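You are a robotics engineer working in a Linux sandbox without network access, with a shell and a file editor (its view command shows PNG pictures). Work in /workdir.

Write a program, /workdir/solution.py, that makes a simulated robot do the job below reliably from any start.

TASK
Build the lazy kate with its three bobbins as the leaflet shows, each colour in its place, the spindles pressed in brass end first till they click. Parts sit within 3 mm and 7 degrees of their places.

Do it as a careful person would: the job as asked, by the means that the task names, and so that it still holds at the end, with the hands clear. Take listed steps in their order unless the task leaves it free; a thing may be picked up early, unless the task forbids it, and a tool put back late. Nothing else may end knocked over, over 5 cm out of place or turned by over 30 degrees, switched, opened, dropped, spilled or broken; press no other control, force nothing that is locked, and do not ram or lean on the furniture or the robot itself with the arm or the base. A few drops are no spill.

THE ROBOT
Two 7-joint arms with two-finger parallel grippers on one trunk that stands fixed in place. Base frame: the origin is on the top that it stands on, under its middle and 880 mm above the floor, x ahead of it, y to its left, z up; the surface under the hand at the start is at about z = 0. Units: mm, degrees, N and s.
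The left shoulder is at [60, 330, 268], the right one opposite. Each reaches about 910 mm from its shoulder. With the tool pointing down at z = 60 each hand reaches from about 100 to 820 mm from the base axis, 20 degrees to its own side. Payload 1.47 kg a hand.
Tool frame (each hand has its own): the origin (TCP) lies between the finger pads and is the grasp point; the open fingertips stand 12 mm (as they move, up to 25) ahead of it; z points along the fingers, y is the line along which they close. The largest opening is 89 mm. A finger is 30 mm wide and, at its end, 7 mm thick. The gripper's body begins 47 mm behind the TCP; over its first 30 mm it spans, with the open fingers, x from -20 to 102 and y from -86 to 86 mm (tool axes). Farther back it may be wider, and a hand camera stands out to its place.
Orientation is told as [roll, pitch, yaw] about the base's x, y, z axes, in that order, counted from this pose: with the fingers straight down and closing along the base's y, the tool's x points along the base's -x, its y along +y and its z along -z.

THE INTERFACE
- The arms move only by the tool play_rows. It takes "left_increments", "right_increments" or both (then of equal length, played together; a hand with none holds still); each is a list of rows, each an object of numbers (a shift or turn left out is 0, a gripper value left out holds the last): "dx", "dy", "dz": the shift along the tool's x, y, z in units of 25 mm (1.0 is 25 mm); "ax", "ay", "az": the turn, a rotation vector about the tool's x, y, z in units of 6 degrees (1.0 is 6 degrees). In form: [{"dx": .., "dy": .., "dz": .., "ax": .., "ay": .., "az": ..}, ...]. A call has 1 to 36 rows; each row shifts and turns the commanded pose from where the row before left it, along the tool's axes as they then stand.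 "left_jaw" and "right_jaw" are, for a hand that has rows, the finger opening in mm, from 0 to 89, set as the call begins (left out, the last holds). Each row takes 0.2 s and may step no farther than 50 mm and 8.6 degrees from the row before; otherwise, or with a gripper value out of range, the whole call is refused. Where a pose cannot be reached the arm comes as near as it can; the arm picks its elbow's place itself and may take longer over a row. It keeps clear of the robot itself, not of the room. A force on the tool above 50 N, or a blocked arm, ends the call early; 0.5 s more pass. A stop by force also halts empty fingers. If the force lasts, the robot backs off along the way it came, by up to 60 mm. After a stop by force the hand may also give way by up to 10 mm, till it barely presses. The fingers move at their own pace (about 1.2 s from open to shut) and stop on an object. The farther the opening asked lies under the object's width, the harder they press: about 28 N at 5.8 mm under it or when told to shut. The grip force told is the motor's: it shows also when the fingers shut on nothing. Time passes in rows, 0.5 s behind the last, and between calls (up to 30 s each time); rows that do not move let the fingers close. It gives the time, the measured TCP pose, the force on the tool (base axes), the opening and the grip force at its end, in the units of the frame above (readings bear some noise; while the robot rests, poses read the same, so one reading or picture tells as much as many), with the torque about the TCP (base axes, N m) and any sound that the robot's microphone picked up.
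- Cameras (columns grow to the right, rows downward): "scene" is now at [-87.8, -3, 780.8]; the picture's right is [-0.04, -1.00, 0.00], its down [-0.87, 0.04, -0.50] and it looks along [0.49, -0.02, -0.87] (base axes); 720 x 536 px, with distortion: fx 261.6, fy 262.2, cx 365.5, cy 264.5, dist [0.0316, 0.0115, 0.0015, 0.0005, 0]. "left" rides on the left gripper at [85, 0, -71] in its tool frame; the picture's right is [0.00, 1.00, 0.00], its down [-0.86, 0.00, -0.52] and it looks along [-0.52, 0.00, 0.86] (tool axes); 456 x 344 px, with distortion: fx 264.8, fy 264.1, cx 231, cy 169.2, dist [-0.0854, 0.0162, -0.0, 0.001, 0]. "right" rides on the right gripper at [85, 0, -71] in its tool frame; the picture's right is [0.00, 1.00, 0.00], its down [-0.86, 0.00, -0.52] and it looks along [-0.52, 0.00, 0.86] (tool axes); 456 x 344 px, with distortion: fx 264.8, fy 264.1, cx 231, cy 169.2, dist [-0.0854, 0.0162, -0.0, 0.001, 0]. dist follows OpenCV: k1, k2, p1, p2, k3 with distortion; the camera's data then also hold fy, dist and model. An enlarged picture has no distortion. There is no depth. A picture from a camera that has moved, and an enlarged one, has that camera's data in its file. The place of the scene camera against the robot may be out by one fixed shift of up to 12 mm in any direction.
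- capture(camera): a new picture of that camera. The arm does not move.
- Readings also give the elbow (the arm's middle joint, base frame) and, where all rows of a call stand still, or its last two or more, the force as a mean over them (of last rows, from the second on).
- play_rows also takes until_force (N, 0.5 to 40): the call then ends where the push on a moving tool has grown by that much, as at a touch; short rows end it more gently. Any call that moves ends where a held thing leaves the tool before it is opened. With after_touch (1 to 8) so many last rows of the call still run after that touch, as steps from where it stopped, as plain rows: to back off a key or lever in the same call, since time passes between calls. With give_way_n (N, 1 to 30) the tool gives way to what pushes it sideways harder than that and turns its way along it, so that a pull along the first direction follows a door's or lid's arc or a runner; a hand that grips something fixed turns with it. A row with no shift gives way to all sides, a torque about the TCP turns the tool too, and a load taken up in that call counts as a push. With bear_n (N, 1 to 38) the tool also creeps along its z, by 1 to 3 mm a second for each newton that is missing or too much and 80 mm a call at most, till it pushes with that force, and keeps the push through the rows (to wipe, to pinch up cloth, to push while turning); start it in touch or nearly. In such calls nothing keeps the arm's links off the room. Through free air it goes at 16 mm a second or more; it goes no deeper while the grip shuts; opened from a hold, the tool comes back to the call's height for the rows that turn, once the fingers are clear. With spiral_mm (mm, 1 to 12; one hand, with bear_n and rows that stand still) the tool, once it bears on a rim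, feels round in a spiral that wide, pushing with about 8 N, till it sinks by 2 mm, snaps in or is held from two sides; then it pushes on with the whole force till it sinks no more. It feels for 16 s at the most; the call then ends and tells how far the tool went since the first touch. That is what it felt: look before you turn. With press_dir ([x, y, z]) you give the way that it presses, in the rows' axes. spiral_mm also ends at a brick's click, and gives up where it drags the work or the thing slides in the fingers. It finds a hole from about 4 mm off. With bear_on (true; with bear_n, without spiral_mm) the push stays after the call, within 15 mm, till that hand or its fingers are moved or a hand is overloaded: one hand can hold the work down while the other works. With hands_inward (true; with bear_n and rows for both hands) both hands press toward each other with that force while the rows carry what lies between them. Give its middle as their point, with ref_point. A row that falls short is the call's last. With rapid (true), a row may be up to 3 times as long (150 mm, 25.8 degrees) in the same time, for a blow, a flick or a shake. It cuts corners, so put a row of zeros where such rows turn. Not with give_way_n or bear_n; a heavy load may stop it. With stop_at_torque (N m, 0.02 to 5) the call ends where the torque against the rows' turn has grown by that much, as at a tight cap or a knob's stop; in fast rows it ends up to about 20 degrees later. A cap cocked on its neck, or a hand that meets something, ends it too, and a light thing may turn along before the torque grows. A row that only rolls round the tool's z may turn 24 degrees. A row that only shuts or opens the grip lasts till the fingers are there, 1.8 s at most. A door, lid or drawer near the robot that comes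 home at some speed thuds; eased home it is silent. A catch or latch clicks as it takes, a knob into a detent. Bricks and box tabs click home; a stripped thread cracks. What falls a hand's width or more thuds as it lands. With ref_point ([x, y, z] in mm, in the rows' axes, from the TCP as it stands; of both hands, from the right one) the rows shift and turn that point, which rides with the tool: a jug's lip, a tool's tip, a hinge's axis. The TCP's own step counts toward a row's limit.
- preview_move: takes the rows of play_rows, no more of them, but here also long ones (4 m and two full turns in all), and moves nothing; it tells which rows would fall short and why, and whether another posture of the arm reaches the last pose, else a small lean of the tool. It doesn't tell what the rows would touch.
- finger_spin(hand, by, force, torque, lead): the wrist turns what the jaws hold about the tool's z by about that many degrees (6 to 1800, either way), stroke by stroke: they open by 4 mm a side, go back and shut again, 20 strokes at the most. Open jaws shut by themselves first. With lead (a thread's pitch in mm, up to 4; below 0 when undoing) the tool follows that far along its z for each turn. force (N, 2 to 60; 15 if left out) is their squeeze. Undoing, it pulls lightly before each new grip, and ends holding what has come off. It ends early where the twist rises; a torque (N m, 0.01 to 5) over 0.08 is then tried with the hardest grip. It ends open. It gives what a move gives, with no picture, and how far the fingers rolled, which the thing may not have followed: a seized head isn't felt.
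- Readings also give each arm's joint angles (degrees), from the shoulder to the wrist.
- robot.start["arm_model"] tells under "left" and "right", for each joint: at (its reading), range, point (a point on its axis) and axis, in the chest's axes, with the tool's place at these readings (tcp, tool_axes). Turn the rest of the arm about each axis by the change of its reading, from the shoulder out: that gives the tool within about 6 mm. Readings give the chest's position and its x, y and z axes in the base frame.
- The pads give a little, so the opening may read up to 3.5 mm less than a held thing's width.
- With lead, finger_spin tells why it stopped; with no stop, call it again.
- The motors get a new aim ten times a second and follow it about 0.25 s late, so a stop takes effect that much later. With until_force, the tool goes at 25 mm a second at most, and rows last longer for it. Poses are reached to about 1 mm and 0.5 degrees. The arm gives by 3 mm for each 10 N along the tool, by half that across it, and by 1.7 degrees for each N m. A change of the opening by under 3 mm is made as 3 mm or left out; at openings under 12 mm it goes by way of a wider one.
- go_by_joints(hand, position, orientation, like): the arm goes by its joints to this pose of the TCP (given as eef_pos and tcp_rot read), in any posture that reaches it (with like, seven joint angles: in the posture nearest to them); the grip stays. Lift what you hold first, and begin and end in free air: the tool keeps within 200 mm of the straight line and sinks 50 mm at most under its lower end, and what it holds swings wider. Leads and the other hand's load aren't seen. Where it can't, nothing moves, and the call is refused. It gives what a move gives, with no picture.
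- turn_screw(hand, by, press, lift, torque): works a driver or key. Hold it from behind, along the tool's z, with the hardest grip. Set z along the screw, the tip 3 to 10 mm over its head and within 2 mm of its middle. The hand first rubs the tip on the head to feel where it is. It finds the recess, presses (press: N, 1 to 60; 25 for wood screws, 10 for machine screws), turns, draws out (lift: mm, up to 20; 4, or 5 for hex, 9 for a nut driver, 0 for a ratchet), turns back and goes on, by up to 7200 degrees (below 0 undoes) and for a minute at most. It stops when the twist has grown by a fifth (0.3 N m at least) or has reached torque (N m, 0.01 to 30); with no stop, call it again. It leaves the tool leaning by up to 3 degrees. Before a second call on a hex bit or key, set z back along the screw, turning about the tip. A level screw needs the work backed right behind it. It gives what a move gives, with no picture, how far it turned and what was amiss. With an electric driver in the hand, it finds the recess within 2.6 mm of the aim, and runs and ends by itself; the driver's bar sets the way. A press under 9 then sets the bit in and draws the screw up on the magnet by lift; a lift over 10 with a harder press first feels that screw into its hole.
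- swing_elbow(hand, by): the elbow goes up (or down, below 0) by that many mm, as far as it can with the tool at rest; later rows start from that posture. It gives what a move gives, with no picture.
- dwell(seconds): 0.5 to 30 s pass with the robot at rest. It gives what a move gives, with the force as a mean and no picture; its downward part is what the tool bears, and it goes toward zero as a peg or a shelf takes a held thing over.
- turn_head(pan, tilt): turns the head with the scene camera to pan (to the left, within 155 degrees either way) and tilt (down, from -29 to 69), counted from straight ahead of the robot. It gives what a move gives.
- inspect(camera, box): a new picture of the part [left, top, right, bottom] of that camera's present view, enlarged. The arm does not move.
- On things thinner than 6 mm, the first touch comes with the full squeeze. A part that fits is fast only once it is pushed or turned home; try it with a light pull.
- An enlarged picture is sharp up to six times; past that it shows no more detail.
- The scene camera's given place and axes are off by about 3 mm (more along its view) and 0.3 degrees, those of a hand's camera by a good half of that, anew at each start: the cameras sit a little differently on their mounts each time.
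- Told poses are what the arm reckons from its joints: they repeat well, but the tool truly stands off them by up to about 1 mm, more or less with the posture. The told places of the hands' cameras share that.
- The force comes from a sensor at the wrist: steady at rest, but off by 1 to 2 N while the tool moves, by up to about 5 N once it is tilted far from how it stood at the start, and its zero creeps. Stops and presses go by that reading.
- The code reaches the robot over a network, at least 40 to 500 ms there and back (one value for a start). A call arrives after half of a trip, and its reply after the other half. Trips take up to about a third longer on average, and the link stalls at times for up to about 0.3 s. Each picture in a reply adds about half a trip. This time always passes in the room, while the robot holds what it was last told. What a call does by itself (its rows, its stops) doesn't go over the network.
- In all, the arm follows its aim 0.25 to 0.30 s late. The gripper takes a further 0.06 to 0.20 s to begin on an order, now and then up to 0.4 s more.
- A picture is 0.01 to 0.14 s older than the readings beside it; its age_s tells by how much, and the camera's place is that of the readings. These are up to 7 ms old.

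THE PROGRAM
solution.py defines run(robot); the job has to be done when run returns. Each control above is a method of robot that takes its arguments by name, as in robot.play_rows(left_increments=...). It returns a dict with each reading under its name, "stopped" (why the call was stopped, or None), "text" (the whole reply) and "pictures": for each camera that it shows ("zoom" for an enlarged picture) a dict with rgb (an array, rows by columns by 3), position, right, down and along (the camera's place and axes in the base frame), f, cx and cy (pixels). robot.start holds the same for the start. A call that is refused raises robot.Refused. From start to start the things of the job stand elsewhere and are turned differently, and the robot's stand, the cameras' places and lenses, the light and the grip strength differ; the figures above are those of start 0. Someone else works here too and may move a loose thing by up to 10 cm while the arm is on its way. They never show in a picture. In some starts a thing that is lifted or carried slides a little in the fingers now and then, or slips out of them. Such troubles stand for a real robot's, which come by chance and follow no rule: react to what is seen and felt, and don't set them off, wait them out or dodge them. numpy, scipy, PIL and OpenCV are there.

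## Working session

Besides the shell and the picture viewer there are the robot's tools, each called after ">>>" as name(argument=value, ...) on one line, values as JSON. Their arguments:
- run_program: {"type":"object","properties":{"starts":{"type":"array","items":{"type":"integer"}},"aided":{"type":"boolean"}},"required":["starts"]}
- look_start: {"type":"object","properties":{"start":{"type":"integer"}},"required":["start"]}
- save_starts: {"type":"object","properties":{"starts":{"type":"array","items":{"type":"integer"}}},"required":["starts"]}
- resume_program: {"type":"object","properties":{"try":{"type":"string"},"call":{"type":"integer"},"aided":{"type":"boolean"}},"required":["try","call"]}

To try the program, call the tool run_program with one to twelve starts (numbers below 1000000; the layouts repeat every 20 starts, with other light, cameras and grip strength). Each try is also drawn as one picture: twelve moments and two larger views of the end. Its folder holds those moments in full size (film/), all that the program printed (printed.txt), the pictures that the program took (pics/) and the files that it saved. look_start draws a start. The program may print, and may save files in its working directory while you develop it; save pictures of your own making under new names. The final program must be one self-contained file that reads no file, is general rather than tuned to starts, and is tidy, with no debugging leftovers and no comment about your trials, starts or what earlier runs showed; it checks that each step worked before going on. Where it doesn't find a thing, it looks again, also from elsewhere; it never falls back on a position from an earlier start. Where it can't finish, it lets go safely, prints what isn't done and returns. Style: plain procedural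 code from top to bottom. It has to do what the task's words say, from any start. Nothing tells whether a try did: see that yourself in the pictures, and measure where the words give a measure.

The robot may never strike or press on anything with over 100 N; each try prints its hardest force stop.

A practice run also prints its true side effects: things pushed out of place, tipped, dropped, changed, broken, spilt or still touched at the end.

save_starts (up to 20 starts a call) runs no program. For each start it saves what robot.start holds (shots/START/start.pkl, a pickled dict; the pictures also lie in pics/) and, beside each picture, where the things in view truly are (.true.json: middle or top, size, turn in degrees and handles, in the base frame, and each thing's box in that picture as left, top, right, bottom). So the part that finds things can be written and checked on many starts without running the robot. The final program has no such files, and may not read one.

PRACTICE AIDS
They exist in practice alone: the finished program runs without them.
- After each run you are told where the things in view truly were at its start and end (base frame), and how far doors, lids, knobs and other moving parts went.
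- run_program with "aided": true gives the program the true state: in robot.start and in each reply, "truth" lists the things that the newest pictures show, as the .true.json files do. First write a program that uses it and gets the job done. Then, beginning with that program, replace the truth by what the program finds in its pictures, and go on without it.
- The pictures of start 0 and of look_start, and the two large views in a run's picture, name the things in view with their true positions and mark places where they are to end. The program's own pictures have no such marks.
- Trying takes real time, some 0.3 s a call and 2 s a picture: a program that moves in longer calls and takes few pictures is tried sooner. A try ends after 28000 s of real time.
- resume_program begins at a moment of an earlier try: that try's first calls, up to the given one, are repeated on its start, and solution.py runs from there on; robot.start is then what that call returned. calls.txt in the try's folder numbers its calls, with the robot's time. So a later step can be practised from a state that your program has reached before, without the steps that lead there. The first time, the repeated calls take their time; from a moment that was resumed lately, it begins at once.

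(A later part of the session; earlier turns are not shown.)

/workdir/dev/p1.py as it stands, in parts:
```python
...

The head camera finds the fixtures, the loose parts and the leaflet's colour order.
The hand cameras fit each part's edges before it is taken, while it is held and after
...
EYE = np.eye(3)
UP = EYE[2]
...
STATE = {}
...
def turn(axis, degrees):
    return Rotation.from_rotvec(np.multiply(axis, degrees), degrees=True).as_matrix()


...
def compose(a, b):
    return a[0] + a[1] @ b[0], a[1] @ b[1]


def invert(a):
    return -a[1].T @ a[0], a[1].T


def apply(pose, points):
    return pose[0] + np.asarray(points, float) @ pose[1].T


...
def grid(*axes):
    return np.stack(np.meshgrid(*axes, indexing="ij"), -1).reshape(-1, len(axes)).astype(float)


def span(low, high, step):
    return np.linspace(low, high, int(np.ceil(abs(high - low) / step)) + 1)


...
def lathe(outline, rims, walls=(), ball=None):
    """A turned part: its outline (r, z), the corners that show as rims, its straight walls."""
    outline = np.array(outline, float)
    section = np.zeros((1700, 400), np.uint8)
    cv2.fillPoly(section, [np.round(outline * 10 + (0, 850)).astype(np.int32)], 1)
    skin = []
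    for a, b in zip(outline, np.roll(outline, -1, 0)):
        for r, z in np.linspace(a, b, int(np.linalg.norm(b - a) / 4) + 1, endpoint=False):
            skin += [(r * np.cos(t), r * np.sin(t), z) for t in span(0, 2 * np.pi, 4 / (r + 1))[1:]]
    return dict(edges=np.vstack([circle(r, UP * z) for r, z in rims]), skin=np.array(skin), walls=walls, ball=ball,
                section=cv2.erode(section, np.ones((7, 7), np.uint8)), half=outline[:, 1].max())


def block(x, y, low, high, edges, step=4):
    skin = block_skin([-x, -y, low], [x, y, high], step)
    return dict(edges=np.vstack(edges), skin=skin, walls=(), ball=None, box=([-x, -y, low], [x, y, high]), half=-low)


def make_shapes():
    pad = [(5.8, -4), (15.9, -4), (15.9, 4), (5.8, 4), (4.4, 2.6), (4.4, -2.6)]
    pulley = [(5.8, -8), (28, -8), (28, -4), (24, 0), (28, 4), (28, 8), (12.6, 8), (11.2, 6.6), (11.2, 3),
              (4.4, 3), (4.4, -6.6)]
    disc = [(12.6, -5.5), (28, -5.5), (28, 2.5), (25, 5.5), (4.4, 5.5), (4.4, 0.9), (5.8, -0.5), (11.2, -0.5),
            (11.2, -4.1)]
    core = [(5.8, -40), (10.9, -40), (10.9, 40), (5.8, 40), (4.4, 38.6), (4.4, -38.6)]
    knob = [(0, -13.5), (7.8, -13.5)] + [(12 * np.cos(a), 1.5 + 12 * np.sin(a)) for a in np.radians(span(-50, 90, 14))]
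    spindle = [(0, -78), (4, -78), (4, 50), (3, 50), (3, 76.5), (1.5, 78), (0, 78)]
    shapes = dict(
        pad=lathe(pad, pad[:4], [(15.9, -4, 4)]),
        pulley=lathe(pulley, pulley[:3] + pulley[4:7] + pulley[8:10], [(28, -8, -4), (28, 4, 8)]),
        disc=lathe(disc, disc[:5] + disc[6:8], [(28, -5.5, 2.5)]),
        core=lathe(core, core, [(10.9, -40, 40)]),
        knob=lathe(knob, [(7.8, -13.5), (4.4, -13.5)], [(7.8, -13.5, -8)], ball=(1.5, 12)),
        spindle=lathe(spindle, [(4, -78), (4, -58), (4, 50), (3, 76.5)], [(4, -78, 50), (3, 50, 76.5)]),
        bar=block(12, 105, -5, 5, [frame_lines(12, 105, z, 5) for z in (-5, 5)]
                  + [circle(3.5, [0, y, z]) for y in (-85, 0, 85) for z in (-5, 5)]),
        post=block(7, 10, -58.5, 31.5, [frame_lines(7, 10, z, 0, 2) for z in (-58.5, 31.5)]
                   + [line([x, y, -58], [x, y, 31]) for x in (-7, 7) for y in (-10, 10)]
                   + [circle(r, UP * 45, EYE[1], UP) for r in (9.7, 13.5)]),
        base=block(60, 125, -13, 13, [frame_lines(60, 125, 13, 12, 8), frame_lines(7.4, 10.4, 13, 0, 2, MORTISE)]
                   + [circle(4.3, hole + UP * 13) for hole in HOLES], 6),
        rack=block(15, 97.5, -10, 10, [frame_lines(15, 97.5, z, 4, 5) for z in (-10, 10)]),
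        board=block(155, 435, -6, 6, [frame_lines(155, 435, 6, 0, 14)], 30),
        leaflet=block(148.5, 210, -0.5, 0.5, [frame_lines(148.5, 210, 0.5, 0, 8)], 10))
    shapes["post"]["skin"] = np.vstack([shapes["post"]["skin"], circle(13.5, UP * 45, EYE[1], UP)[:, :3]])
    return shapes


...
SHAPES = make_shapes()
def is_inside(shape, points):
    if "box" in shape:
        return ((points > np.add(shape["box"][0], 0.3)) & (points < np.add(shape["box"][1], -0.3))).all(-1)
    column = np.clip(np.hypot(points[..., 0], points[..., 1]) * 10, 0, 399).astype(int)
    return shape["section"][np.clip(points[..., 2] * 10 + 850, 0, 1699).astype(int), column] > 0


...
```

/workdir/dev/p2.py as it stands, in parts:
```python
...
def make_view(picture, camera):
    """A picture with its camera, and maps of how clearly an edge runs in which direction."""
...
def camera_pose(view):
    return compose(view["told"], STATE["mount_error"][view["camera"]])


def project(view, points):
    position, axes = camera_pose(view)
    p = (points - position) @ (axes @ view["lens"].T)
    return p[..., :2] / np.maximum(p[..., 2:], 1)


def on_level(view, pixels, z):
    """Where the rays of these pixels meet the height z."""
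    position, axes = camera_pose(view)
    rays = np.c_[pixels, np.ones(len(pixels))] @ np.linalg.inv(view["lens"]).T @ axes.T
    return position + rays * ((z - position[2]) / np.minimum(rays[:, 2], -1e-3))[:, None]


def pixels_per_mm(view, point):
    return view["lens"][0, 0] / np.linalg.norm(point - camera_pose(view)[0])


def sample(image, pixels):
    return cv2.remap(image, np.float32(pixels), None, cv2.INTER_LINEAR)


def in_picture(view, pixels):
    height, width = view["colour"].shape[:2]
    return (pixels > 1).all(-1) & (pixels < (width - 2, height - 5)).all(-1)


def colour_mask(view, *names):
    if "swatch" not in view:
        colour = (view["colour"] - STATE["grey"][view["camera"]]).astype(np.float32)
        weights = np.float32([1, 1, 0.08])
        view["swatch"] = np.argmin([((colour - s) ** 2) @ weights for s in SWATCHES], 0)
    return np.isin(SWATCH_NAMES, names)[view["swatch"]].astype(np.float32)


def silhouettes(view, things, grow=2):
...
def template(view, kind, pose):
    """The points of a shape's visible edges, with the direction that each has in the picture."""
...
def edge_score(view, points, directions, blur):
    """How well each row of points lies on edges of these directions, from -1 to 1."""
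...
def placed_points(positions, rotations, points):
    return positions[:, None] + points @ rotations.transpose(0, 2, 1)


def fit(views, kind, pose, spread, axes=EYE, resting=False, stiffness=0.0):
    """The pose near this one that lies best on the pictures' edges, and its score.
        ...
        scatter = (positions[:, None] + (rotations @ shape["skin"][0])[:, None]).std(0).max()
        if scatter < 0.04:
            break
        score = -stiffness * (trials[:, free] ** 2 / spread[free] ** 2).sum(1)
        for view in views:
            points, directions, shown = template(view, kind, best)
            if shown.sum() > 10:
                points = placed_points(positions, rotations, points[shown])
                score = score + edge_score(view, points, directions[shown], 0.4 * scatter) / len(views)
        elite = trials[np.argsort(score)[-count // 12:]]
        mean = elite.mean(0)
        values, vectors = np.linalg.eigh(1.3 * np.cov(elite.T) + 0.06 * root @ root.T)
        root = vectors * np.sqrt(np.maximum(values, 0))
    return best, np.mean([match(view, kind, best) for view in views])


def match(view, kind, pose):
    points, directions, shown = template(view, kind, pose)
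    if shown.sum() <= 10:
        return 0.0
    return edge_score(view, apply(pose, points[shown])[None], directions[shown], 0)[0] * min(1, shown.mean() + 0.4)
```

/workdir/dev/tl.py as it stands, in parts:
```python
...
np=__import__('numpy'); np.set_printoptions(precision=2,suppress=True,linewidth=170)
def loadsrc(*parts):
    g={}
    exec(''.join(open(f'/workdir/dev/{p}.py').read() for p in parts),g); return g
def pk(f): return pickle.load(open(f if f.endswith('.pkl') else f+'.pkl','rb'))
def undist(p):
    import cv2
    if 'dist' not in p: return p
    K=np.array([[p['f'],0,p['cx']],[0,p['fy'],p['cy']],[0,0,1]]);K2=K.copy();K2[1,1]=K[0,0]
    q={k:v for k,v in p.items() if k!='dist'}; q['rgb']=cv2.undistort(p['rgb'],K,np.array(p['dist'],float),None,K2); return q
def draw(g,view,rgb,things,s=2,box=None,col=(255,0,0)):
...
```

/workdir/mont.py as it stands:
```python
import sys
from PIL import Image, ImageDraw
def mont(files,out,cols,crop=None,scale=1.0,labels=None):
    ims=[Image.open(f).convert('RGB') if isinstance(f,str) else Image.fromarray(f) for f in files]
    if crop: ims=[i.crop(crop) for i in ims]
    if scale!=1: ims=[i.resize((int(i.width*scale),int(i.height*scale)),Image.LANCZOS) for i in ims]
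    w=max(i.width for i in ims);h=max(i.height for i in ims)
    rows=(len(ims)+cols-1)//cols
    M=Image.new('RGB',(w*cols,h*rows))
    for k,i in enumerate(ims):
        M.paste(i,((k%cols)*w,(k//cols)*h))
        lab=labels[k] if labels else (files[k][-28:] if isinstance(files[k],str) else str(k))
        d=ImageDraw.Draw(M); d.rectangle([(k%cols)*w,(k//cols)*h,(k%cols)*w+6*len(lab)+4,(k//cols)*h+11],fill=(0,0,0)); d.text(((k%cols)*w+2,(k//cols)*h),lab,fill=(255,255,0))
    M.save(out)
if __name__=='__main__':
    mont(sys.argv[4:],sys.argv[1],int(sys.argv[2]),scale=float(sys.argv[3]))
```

View /workdir/m1.png

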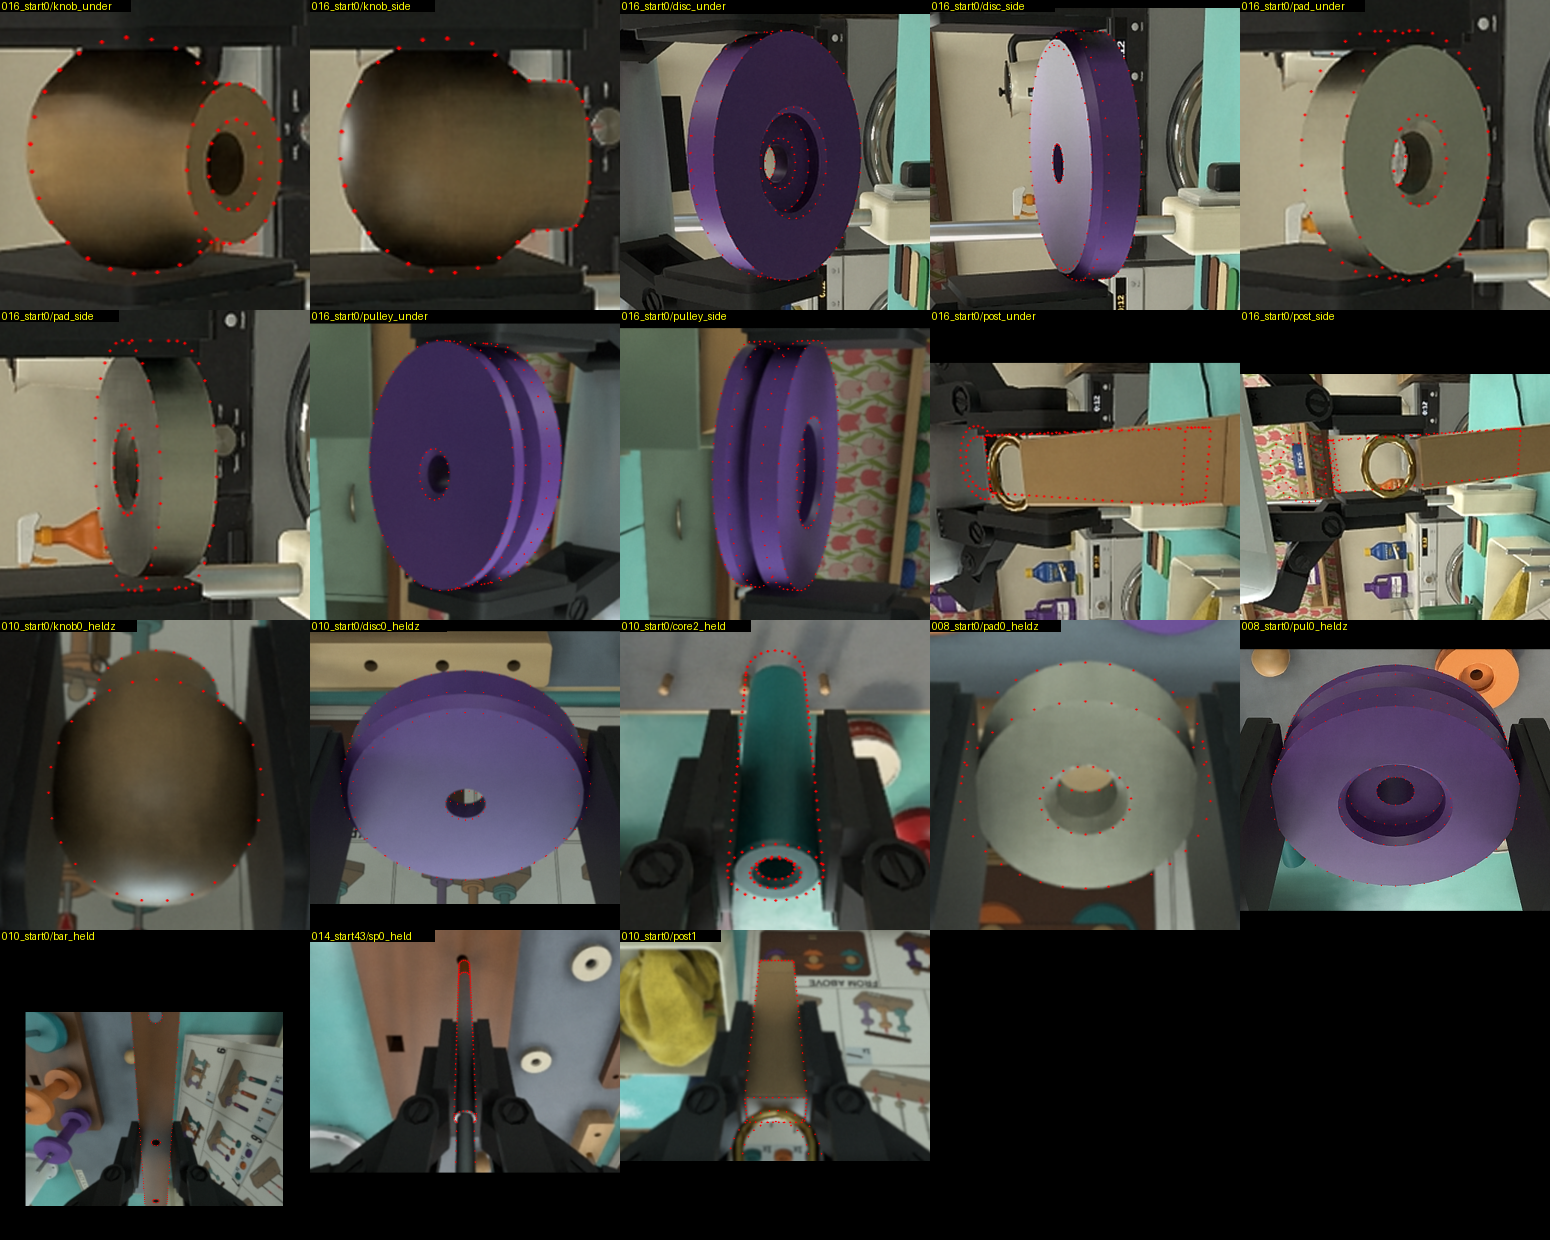

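```bash
cd /workdir; python - <<'E'
s=open('dev/p2.py').read()
s=s.replace("edge_score(view, points, directions[shown], 0.4 * scatter)","edge_score(view, points, directions[shown], max(0.4 * scatter, 0.12))")
s=s.replace("directions[shown], 0)[0]","directions[shown], 0.25)[0]")
open('dev/p2.py','w').write(s)
E
cat > dev/p3.py <<'E'


# ---------------------------------------------------------------- the room as a map of heights

CELL = 2
CORNER = np.array([-100, -900])
CELLS = (500, 900)


def cells_of(points):
    index = ((points[..., :2] - CORNER) / CELL + 0.5).astype(int)
    return np.clip(index[..., 0], 0, CELLS[0] - 1), np.clip(index[..., 1], 0, CELLS[1] - 1)


def spread_out(heights, by):
    size = 2 * int(abs(by) / CELL) + 1
    disc = cv2.getStructuringElement(cv2.MORPH_ELLIPSE, (size, size))
    return cv2.dilate(heights, disc) if by > 0 else cv2.erode(heights, disc)


def height_map(things):
    heights = np.zeros(CELLS, np.float32)
    for thing in things:
        points = apply(thing["pose"], SHAPES[thing["kind"]]["skin"])
        layer, outline = np.zeros(CELLS, np.float32), np.zeros(CELLS, np.uint8)
        index = cells_of(points)
        np.maximum.at(layer, index, points[:, 2])
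        cv2.fillPoly(outline, [cv2.convexHull(np.c_[index[1], index[0]].astype(np.int32))], 1)
        size = int(SHAPES[thing["kind"]]["step"] / CELL) + 3 | 1
        heights = np.maximum(heights, cv2.dilate(layer, np.ones((size, size), np.uint8)) * outline)
    return heights


def resting_height(kind, positions, rotations):
    skin = SHAPES[kind]["skin"]
    points = placed_points(positions * (1, 1, 0), rotations, skin[::len(skin) // 160 * 2 + 1])
    return (STATE["floor"][cells_of(points)] - points[..., 2]).max(1)


def map_clutter(views):
    """How high unknown things may stand on each spot: up to where the ground shows behind it."""
    spots = grid(range(CELLS[0]), range(CELLS[1]))[:, :2] * CELL + CORNER
    spots = np.c_[spots, STATE["floor"].ravel()]
    heights = np.full(len(spots), np.inf)
    for view in views:
        strange = (colour_mask(view, "board", "table") == 0) & ~silhouettes(view, all_things()[1:], 3) & ~rim(view)
        strange = cv2.morphologyEx(np.float32(strange), cv2.MORPH_OPEN, np.ones((3, 3)))
        strange = cv2.morphologyEx(strange, cv2.MORPH_CLOSE, np.ones((7, 7)))
        index = np.flatnonzero(in_picture(view, project(view, spots)))
        own = np.full(len(spots), np.inf)
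        for rise in range(0, 150, 5):
            own[index] = rise
            u, v = np.clip(project(view, spots[index] + UP * rise), 0, np.array(strange.shape[::-1]) - 1).astype(int).T
            index = index[strange[v, u] > 0]
        heights = np.minimum(heights, own)
    heights = np.where(np.isfinite(heights) & (heights > 10), spots[:, 2] + heights - 5, 0)
    STATE["clutter"] = heights.reshape(CELLS).astype(np.float32)


def rim(view):
    """The board's wooden edging in a picture."""
    board = STATE["fixtures"][:1]
    if not board:
        return np.zeros(view["colour"].shape[:2], bool)
    inner = project(view, apply(board[0]["pose"], [[-146, -426, 6], [146, -426, 6], [146, 426, 6], [-146, 426, 6]]))
    band = silhouettes(view, board, 3).astype(np.uint8)
    return cv2.fillPoly(band, [np.clip(inner, -3000, 3000).astype(np.int32)], 0) > 0


def all_things():
    return STATE["fixtures"] + STATE["built"] + STATE["loose"]


def fixture(kind):
    return next(thing for thing in STATE["fixtures"] if thing["kind"] == kind)


# ---------------------------------------------------------------- finding things

def attitudes(tilts, headings, spins=(0,)):
    """Rotations that lean a shape by each tilt toward each heading."""
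    return [turn(UP, heading) @ turn(EYE[1], tilt) @ turn(UP, spin)
            for tilt in tilts for heading in headings for spin in spins]


ROUND = attitudes([0, 180], [0]) + attitudes([22], range(0, 360, 45))
ODD_ROUND = attitudes([45, 135, 158], range(0, 360, 30)) + attitudes([68, 90, 112], range(0, 360, 20))
ASKEW = range(-24, 25, 3)
# For each kind: its colours, its usual and its rarer ways of lying, the step of the search,
# and how far its middle may be from the nearest spot of its colour.
LOOKS = dict(
    board=(["board"], attitudes([0], ASKEW), [], 12, 80),
    base=(["walnut"], attitudes([0], ASKEW), [], 6, 0),
    rack=(["wood"], attitudes([0], ASKEW), [], 5, 6),
    leaflet=(["paper"], attitudes([-65], ASKEW), [], 10, 30),
    spindle=(["brass", "wood", "orange"], attitudes([90], range(0, 360, 3)), attitudes([75, 105], range(0, 360, 3)), 3, 3),
    pad=(["cream"], ROUND[:1] + ROUND[2:], ODD_ROUND[:12] + ODD_ROUND[36:], 2.5, 6),
    pulley=(None, ROUND, ODD_ROUND, 3, 6),
    core=(None, ROUND[:1] + attitudes([90], range(0, 180, 8)), attitudes([45, 70], range(0, 360, 10)), 3, 3),
    disc=(None, ROUND, ODD_ROUND, 3, 6),
    bar=(["walnut"], attitudes([0], range(0, 180, 3)), attitudes([90], range(0, 180, 3))
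         + [turn(UP, a) @ turn(EYE[0], b) for a in range(0, 360, 4) for b in (10, 25)], 4, 5),
    knob=(["wood"], ROUND[:1] + attitudes([75], range(0, 360, 30)), [], 2.5, 0),
    post=(["wood"], attitudes([90], range(0, 360, 6), (0, 90)), attitudes([0], range(0, 180, 20))
          + attitudes([72, 108], range(0, 360, 8)), 4, 3))


def colour_points(kind):
    """Points of a shape that show its colour."""
    skin = SHAPES[kind]["skin"]
    skin = skin[skin[:, 2] < dict(spindle=-59, post=31).get(kind, np.inf)]
    middle = skin.mean(0)
    return middle + 0.85 * (skin[::len(skin) // 80 * 2 + 1] - middle)


def colour_share(mask, view, points):
    pixels = project(view, points)
    return sample(mask, pixels).sum(-1) / np.maximum(in_picture(view, pixels).sum(-1), 0.6 * points.shape[1])


def quality(view, thing):
    """How well a thing shows in a picture where it is believed to be, from 0 to about 1."""
    mask = colour_mask(view, *(LOOKS[thing["kind"]][0] or [thing["colour"]]))
    share = colour_share(mask, view, apply(thing["pose"], colour_points(thing["kind"]))[None])[0]
    return match(view, thing["kind"], thing["pose"]) * min(1, 0.2 + share / 0.7)


def rough_guesses(view, kind, colour, known, rotations):
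    """Tries the kind in each rotation on every unexplained spot of its colour."""
    names, _, _, step, reach = LOOKS[kind]
    mask = colour_mask(view, *(names or [colour]))
    scale = pixels_per_mm(view, on_level(view, np.array([mask.shape[::-1]]) / 2, 0)[0])
    spots = mask * ~silhouettes(view, known, 1) * ~(rim(view) & (names is not None))
    spots = cv2.morphologyEx(spots, cv2.MORPH_OPEN, np.ones((int(3 * scale) + 1,) * 2))
    spots = cv2.dilate(spots, np.ones((int(2 * reach * scale) + 1,) * 2))
    pixels = grid(*[np.arange(0, size, step * scale) for size in mask.shape[::-1]])
    pixels = pixels[spots[pixels[:, 1].astype(int), pixels[:, 0].astype(int)] > 0]
    ground = on_level(view, pixels, 0 if kind != "leaflet" else 130)
    inside = ((ground[:, :2] > STATE["area"][0]) & (ground[:, :2] < STATE["area"][1])).all(1)
    pixels, patches = pixels[inside], np.unique(ground[inside, :2] // (30 * step), axis=0, return_inverse=True)[1]
    tinted, guesses = colour_points(kind), []
    for patch in np.unique(patches):
        seeds = pixels[patches.ravel() == patch]
        for rotation in rotations:
            anchor = rotation @ tinted.mean(0)
            positions = on_level(view, seeds, 20) - anchor
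            for _ in range(2):
                positions[:, 2] = resting_height(kind, positions, rotation[None])
                positions = on_level(view, seeds, positions[:, 2] + anchor[2]) - anchor
            share = colour_share(mask, view, placed_points(positions, rotation[None], tinted))
            if share.max() < 0.35:
                continue
            keep = np.argsort(-share)[:np.clip((share > share.max() - 0.25).sum(), 1, 150)]
            points, directions, shown = template(view, kind, (positions[keep[0]], rotation))
            if shown.sum() > 10:
                points = placed_points(positions[keep], rotation[None], points)
                score = edge_score(view, points, directions, 0.6 * step) * np.minimum(1, 0.2 + share[keep] / 0.7)
                guesses.append((score.max(), (positions[keep[score.argmax()]], rotation)))
    return sorted(guesses, key=lambda guess: -guess[0])


def is_level(kind, rotation):
    """Whether a thing stands or lies as it would on a flat top."""
    if "box" in SHAPES[kind]:
        return abs(rotation[2]).max() > 0.999
    return min(abs(abs(rotation[2, 2]) - rest) for rest in (1, 0 if kind != "knob" else KNOB_LYING)) < 0.002


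KNOB_LYING = np.cos(np.radians(75))


def settle(view, thing, slack):
    """A thing fitted on what it lies on: as on a flat top or, if that fits clearly better, leaning."""
    kind, pose = thing["kind"], thing["pose"]
    swing = 0 if abs(pose[1][2, 2]) > 0.999 and "box" not in SHAPES[kind] else 60 * slack / SHAPES[kind]["size"]
    options = []
    if is_level(kind, pose[1]):
        options.append((0.0, fit([view], kind, pose, [slack, slack, 0, 0, 0, swing], resting=True)))
    if not options or options[0][1][1] < 0.5:
        lean = min(300 / SHAPES[kind]["size"], 8)
        start = options[0][1][0] if options else pose
        options.append((0.07, fit([view], kind, start, [slack, slack, 0, lean, lean, swing], resting=True)))
    found = [dict(thing, pose=fitted[0], quality=quality(view, dict(thing, pose=fitted[0])) - handicap)
             for handicap, fitted in options]
    return max(found, key=lambda option: option["quality"])


def candidates(views, kind, colour, known, count, rare=False):
    found = []
    for view in views:
        tried = []
        for score, pose in rough_guesses(view, kind, colour, known, LOOKS[kind][2 if rare else 1]):
            near = [other for other in tried if np.linalg.norm(other[0] - pose[0]) < 25]
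            if score > 0.12 and len(near) < 3 and len(tried) < 4 + 3 * count:
                tried.append(pose)
                found.append(settle(view, dict(kind=kind, colour=colour, pose=pose), 0.7 * LOOKS[kind][3]))
    return found


def overlap(a, b):
    """Whether two things would take up the same room."""
    if np.linalg.norm(a["pose"][0] - b["pose"][0]) > SHAPES[a["kind"]]["size"] + SHAPES[b["kind"]]["size"]:
        return False
    return any(is_inside(SHAPES[one["kind"]], apply(compose(invert(one["pose"]), other["pose"]),
                                                    0.8 * SHAPES[other["kind"]]["skin"])).mean() > 0.1
               for one, other in ((a, b), (b, a)))


def find_parts(views, wanted):
    """Adds to the loose parts those of the wanted (kind, colour) pairs that the pictures show."""
    wanted = list(wanted)
    for rare, least in ((False, 0.45), (False, 0.3), (True, 0.3)):
        found = []
        for kind, colour in sorted(set(wanted), key=str):
            alike = dict(knob=["rack"], post=["rack"], spindle=["rack"], bar=[] if rare else ["base"]).get(kind, [])
            known = STATE["built"] + STATE["loose"] + [fixture(name) for name in ["leaflet"] + alike]
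            if kind not in ("spindle", "post") or least < 0.4:
                found += candidates(views, kind, colour, known, wanted.count((kind, colour)), rare)
        for thing in sorted(found, key=lambda one: -one["quality"]):
            key = thing["kind"], thing["colour"]
            if thing["quality"] > least and key in wanted and not any(overlap(thing, o) for o in all_things()[1:]):
                STATE["loose"].append(thing)
                wanted.remove(key)


def find_racked(views, wanted):
    """Adds the spindles and the post that stand in the rack."""
    rack = fixture("rack")["pose"]
    for kind in ("post", "spindle"):
        slots = apply(rack, [[0, y, SHAPES[kind]["half"] - 6] for y in span(-90, 90, 1.5)])
        scores = np.zeros((len(views), len(slots)))
        for row, view in zip(scores, views):
            for part in np.array_split(np.arange(len(slots)), 6):
                points, directions, _ = template(view, kind, (slots[part].mean(0), rack[1]))
                row[part] = edge_score(view, placed_points(slots[part], rack[1][None], points), directions, 1)
        for _ in range(wanted.count((kind, None))):
            for thing in STATE["loose"]:
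                scores[:, np.linalg.norm(slots - thing["pose"][0], axis=1) < 32] = -1
            view, slot = np.unravel_index(scores.argmax(), scores.shape)
            pose, score = fit([views[view]], kind, (slots[slot], rack[1]), [0.7, 1, 0, 0.5, 0, 0], rack[1], stiffness=0.005)
            if score > 0.3:
                STATE["loose"].append(dict(kind=kind, colour=None, pose=pose, quality=score, racked=True))


def find_fixtures(view):
    """Finds the board, the base, the rack and the leaflet; tells whether all are there."""
    STATE["fixtures"] = []
    STATE["floor"] = np.zeros(CELLS, np.float32)
    for kind in ("board", "base", "rack", "leaflet"):
        step, found = LOOKS[kind][3], []
        for _, pose in rough_guesses(view, kind, None, STATE["fixtures"][1:], LOOKS[kind][1])[:4]:
            spread = [step, step, 0, 0, 2 * (kind == "leaflet"), 1.5]
            pose = fit([view], kind, pose, spread, resting=True)[0]
            found.append(dict(kind=kind, colour=None, pose=fit([view], kind, pose, [2, 2, 4, 0, spread[4], 0.3])[0]))
        best = max(found, key=lambda thing: quality(view, thing), default=None)
        if best is None or quality(view, best) < 0.2:
            return False
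        if kind == "board":
            position, eye = best["pose"][0], camera_pose(view)[0]
            shift = (position - eye) * (position[2] - 6) / (position[2] - eye[2])
            move_camera("scene", -shift, [best])
        STATE["fixtures"].append(best)
        lay_floor()
    return True


def move_camera(camera, shift, things):
    """Corrects the head camera's place, and with it the things that it found."""
    view_axes = STATE["lens"][camera]["axes"]
    STATE["mount_error"][camera] = STATE["mount_error"][camera][0] + view_axes.T @ shift, EYE
    for thing in things:
        thing["pose"] = thing["pose"][0] + shift, thing["pose"][1]


def lay_floor():
    STATE["floor"] = np.maximum(height_map(STATE["fixtures"][:1]), spread_out(height_map(STATE["fixtures"][1:3]), -4))


def set_grey(view):
    """Takes the board's grey as the camera's neutral colour."""
    pixels = grid(*[range(0, size, 4) for size in view["colour"].shape[1::-1]])
    ground = on_level(view, pixels, 12)
    colour = view["colour"][pixels[:, 1].astype(int), pixels[:, 0].astype(int)]
    near = (abs(ground[:, :2] - (320, 0)) < (150, 400)).all(1) & (colour[:, 2] > 4)
    STATE["grey"][view["camera"]] = np.median(colour[near & (abs(colour[:, :2] - (-0.04, 0)) < 0.2).all(1)], 0)
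E
python - <<'E'
s=open('/workdir/dev/p1.py').read()
s=s.replace("half=outline[:, 1].max())","half=outline[:, 1].max(), step=4)")
s=s.replace("box=([-x, -y, low], [x, y, high]), half=-low)","box=([-x, -y, low], [x, y, high]),\n                half=-low, step=step)")
s=s.replace("    return shapes\n","    for shape in shapes.values():\n        shape[\"size\"] = np.linalg.norm(shape[\"skin\"], axis=1).max()\n    return shapes\n")
open('/workdir/dev/p1.py','w').write(s)
E
cat > dev/t2.py <<'E'
from tl import *
g=loadsrc('p1','p2','p3'); globals().update(g)
ims=[]
for run in ['011_start0/','011_start26/','011_start27/','014_start41/a_','014_start42/a_','014_start43/a_']:
    STATE.update(mount_error={c:(np.zeros(3),EYE) for c in('left','right','scene')},grey={},built=[],loose=[],fixtures=[],area=np.array([[60,-700],[640,700]]))
    p=undist(pk('runs/'+run+'full')['pic']); v=make_view(p,'scene'); STATE['lens']={'scene':dict(axes=v['told'][1])}
    t=time.time(); set_grey(v); ok=find_fixtures(v)
    print(run,ok,round(time.time()-t,1),camera_pose(v)[0]-v['told'][0],[(f['kind'],f['pose'][0].round(1).tolist(),Rotation.from_matrix(f['pose'][1]).as_euler('xyz',degrees=True).round(1).tolist()[1:],round(float(quality(v,f)),2)) for f in STATE['fixtures']])
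    ims.append(draw(g,v,p['rgb'],STATE['fixtures'],2)[260:700,400:1080])
mont(ims,'m1.png',2)
E
python dev/t2.py
```

```text
011_start0/ True 4.8 [ 3.95 -0.35 -7.35] [('board', [333.5, -37.1, 6.0], [0.0, -0.1], 0.55), ('base', [256.8, -37.6, 16.0], [0.0, -0.2], 0.6), ('rack', [446.4, -271.4, 14.2], [0.0, -0.1], 0.69), ('leaflet', [569.2, -170.9, 131.2], [-59.7, -0.2], 0.48)]
011_start26/ False 4.4 [ 2.26  0.34 -4.48] [('board', [307.7, 58.8, 6.0], [0.0, -0.1], 0.55), ('base', [243.0, 60.8, 20.1], [0.0, 0.1], 0.61), ('rack', [428.2, -171.6, 24.1], [-0.0, 0.1], 0.67)]
011_start27/ True 4.5 [-6.01  1.71 11.35] [('board', [327.1, -117.1, 6.0], [0.0, -0.1], 0.45), ('base', [245.3, -125.1, 34.1], [0.0, 0.1], 0.61), ('rack', [431.0, -355.8, 35.0], [0.0, -0.1], 0.69), ('leaflet', [34.4, -453.3, 118.6], [-63.4, -18.2], 0.2)]
014_start41/a_ True 4.7 [ 0.49 -0.04 -0.96] [('board', [310.0, -34.9, 6.0], [0.0, 0.3], 0.53), ('base', [231.1, -32.3, 25.2], [0.0, 0.2], 0.62), ('rack', [410.7, -258.5, 37.8], [0.0, 0.1], 0.59), ('leaflet', [544.8, -172.2, 135.2], [-57.8, 0.9], 0.29)]
014_start42/a_ True 4.6 [ 0.71 -0.05 -1.4 ] [('board', [312.2, -29.8, 6.0], [0.0, 0.1], 0.57), ('base', [233.9, -29.1, 22.8], [0.0, 0.2], 0.63), ('rack', [417.4, -258.7, 28.2], [0.0, 0.1], 0.6), ('leaflet', [546.3, -169.9, 134.6], [-58.1, 0.1], 0.31)]
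014_start43/a_ True 4.9 [-12.72  -0.67  24.31] [('board', [322.2, 21.5, 6.0], [-0.0, -0.3], 0.49), ('base', [239.7, -98.4, 39.5], [0.0, -0.2], 0.57), ('rack', [427.1, -335.1, 39.4], [0.0, -0.1], 0.65), ('leaflet', [636.6, -700.9, 130.8], [-60.2, -0.7], 0.2)]
```

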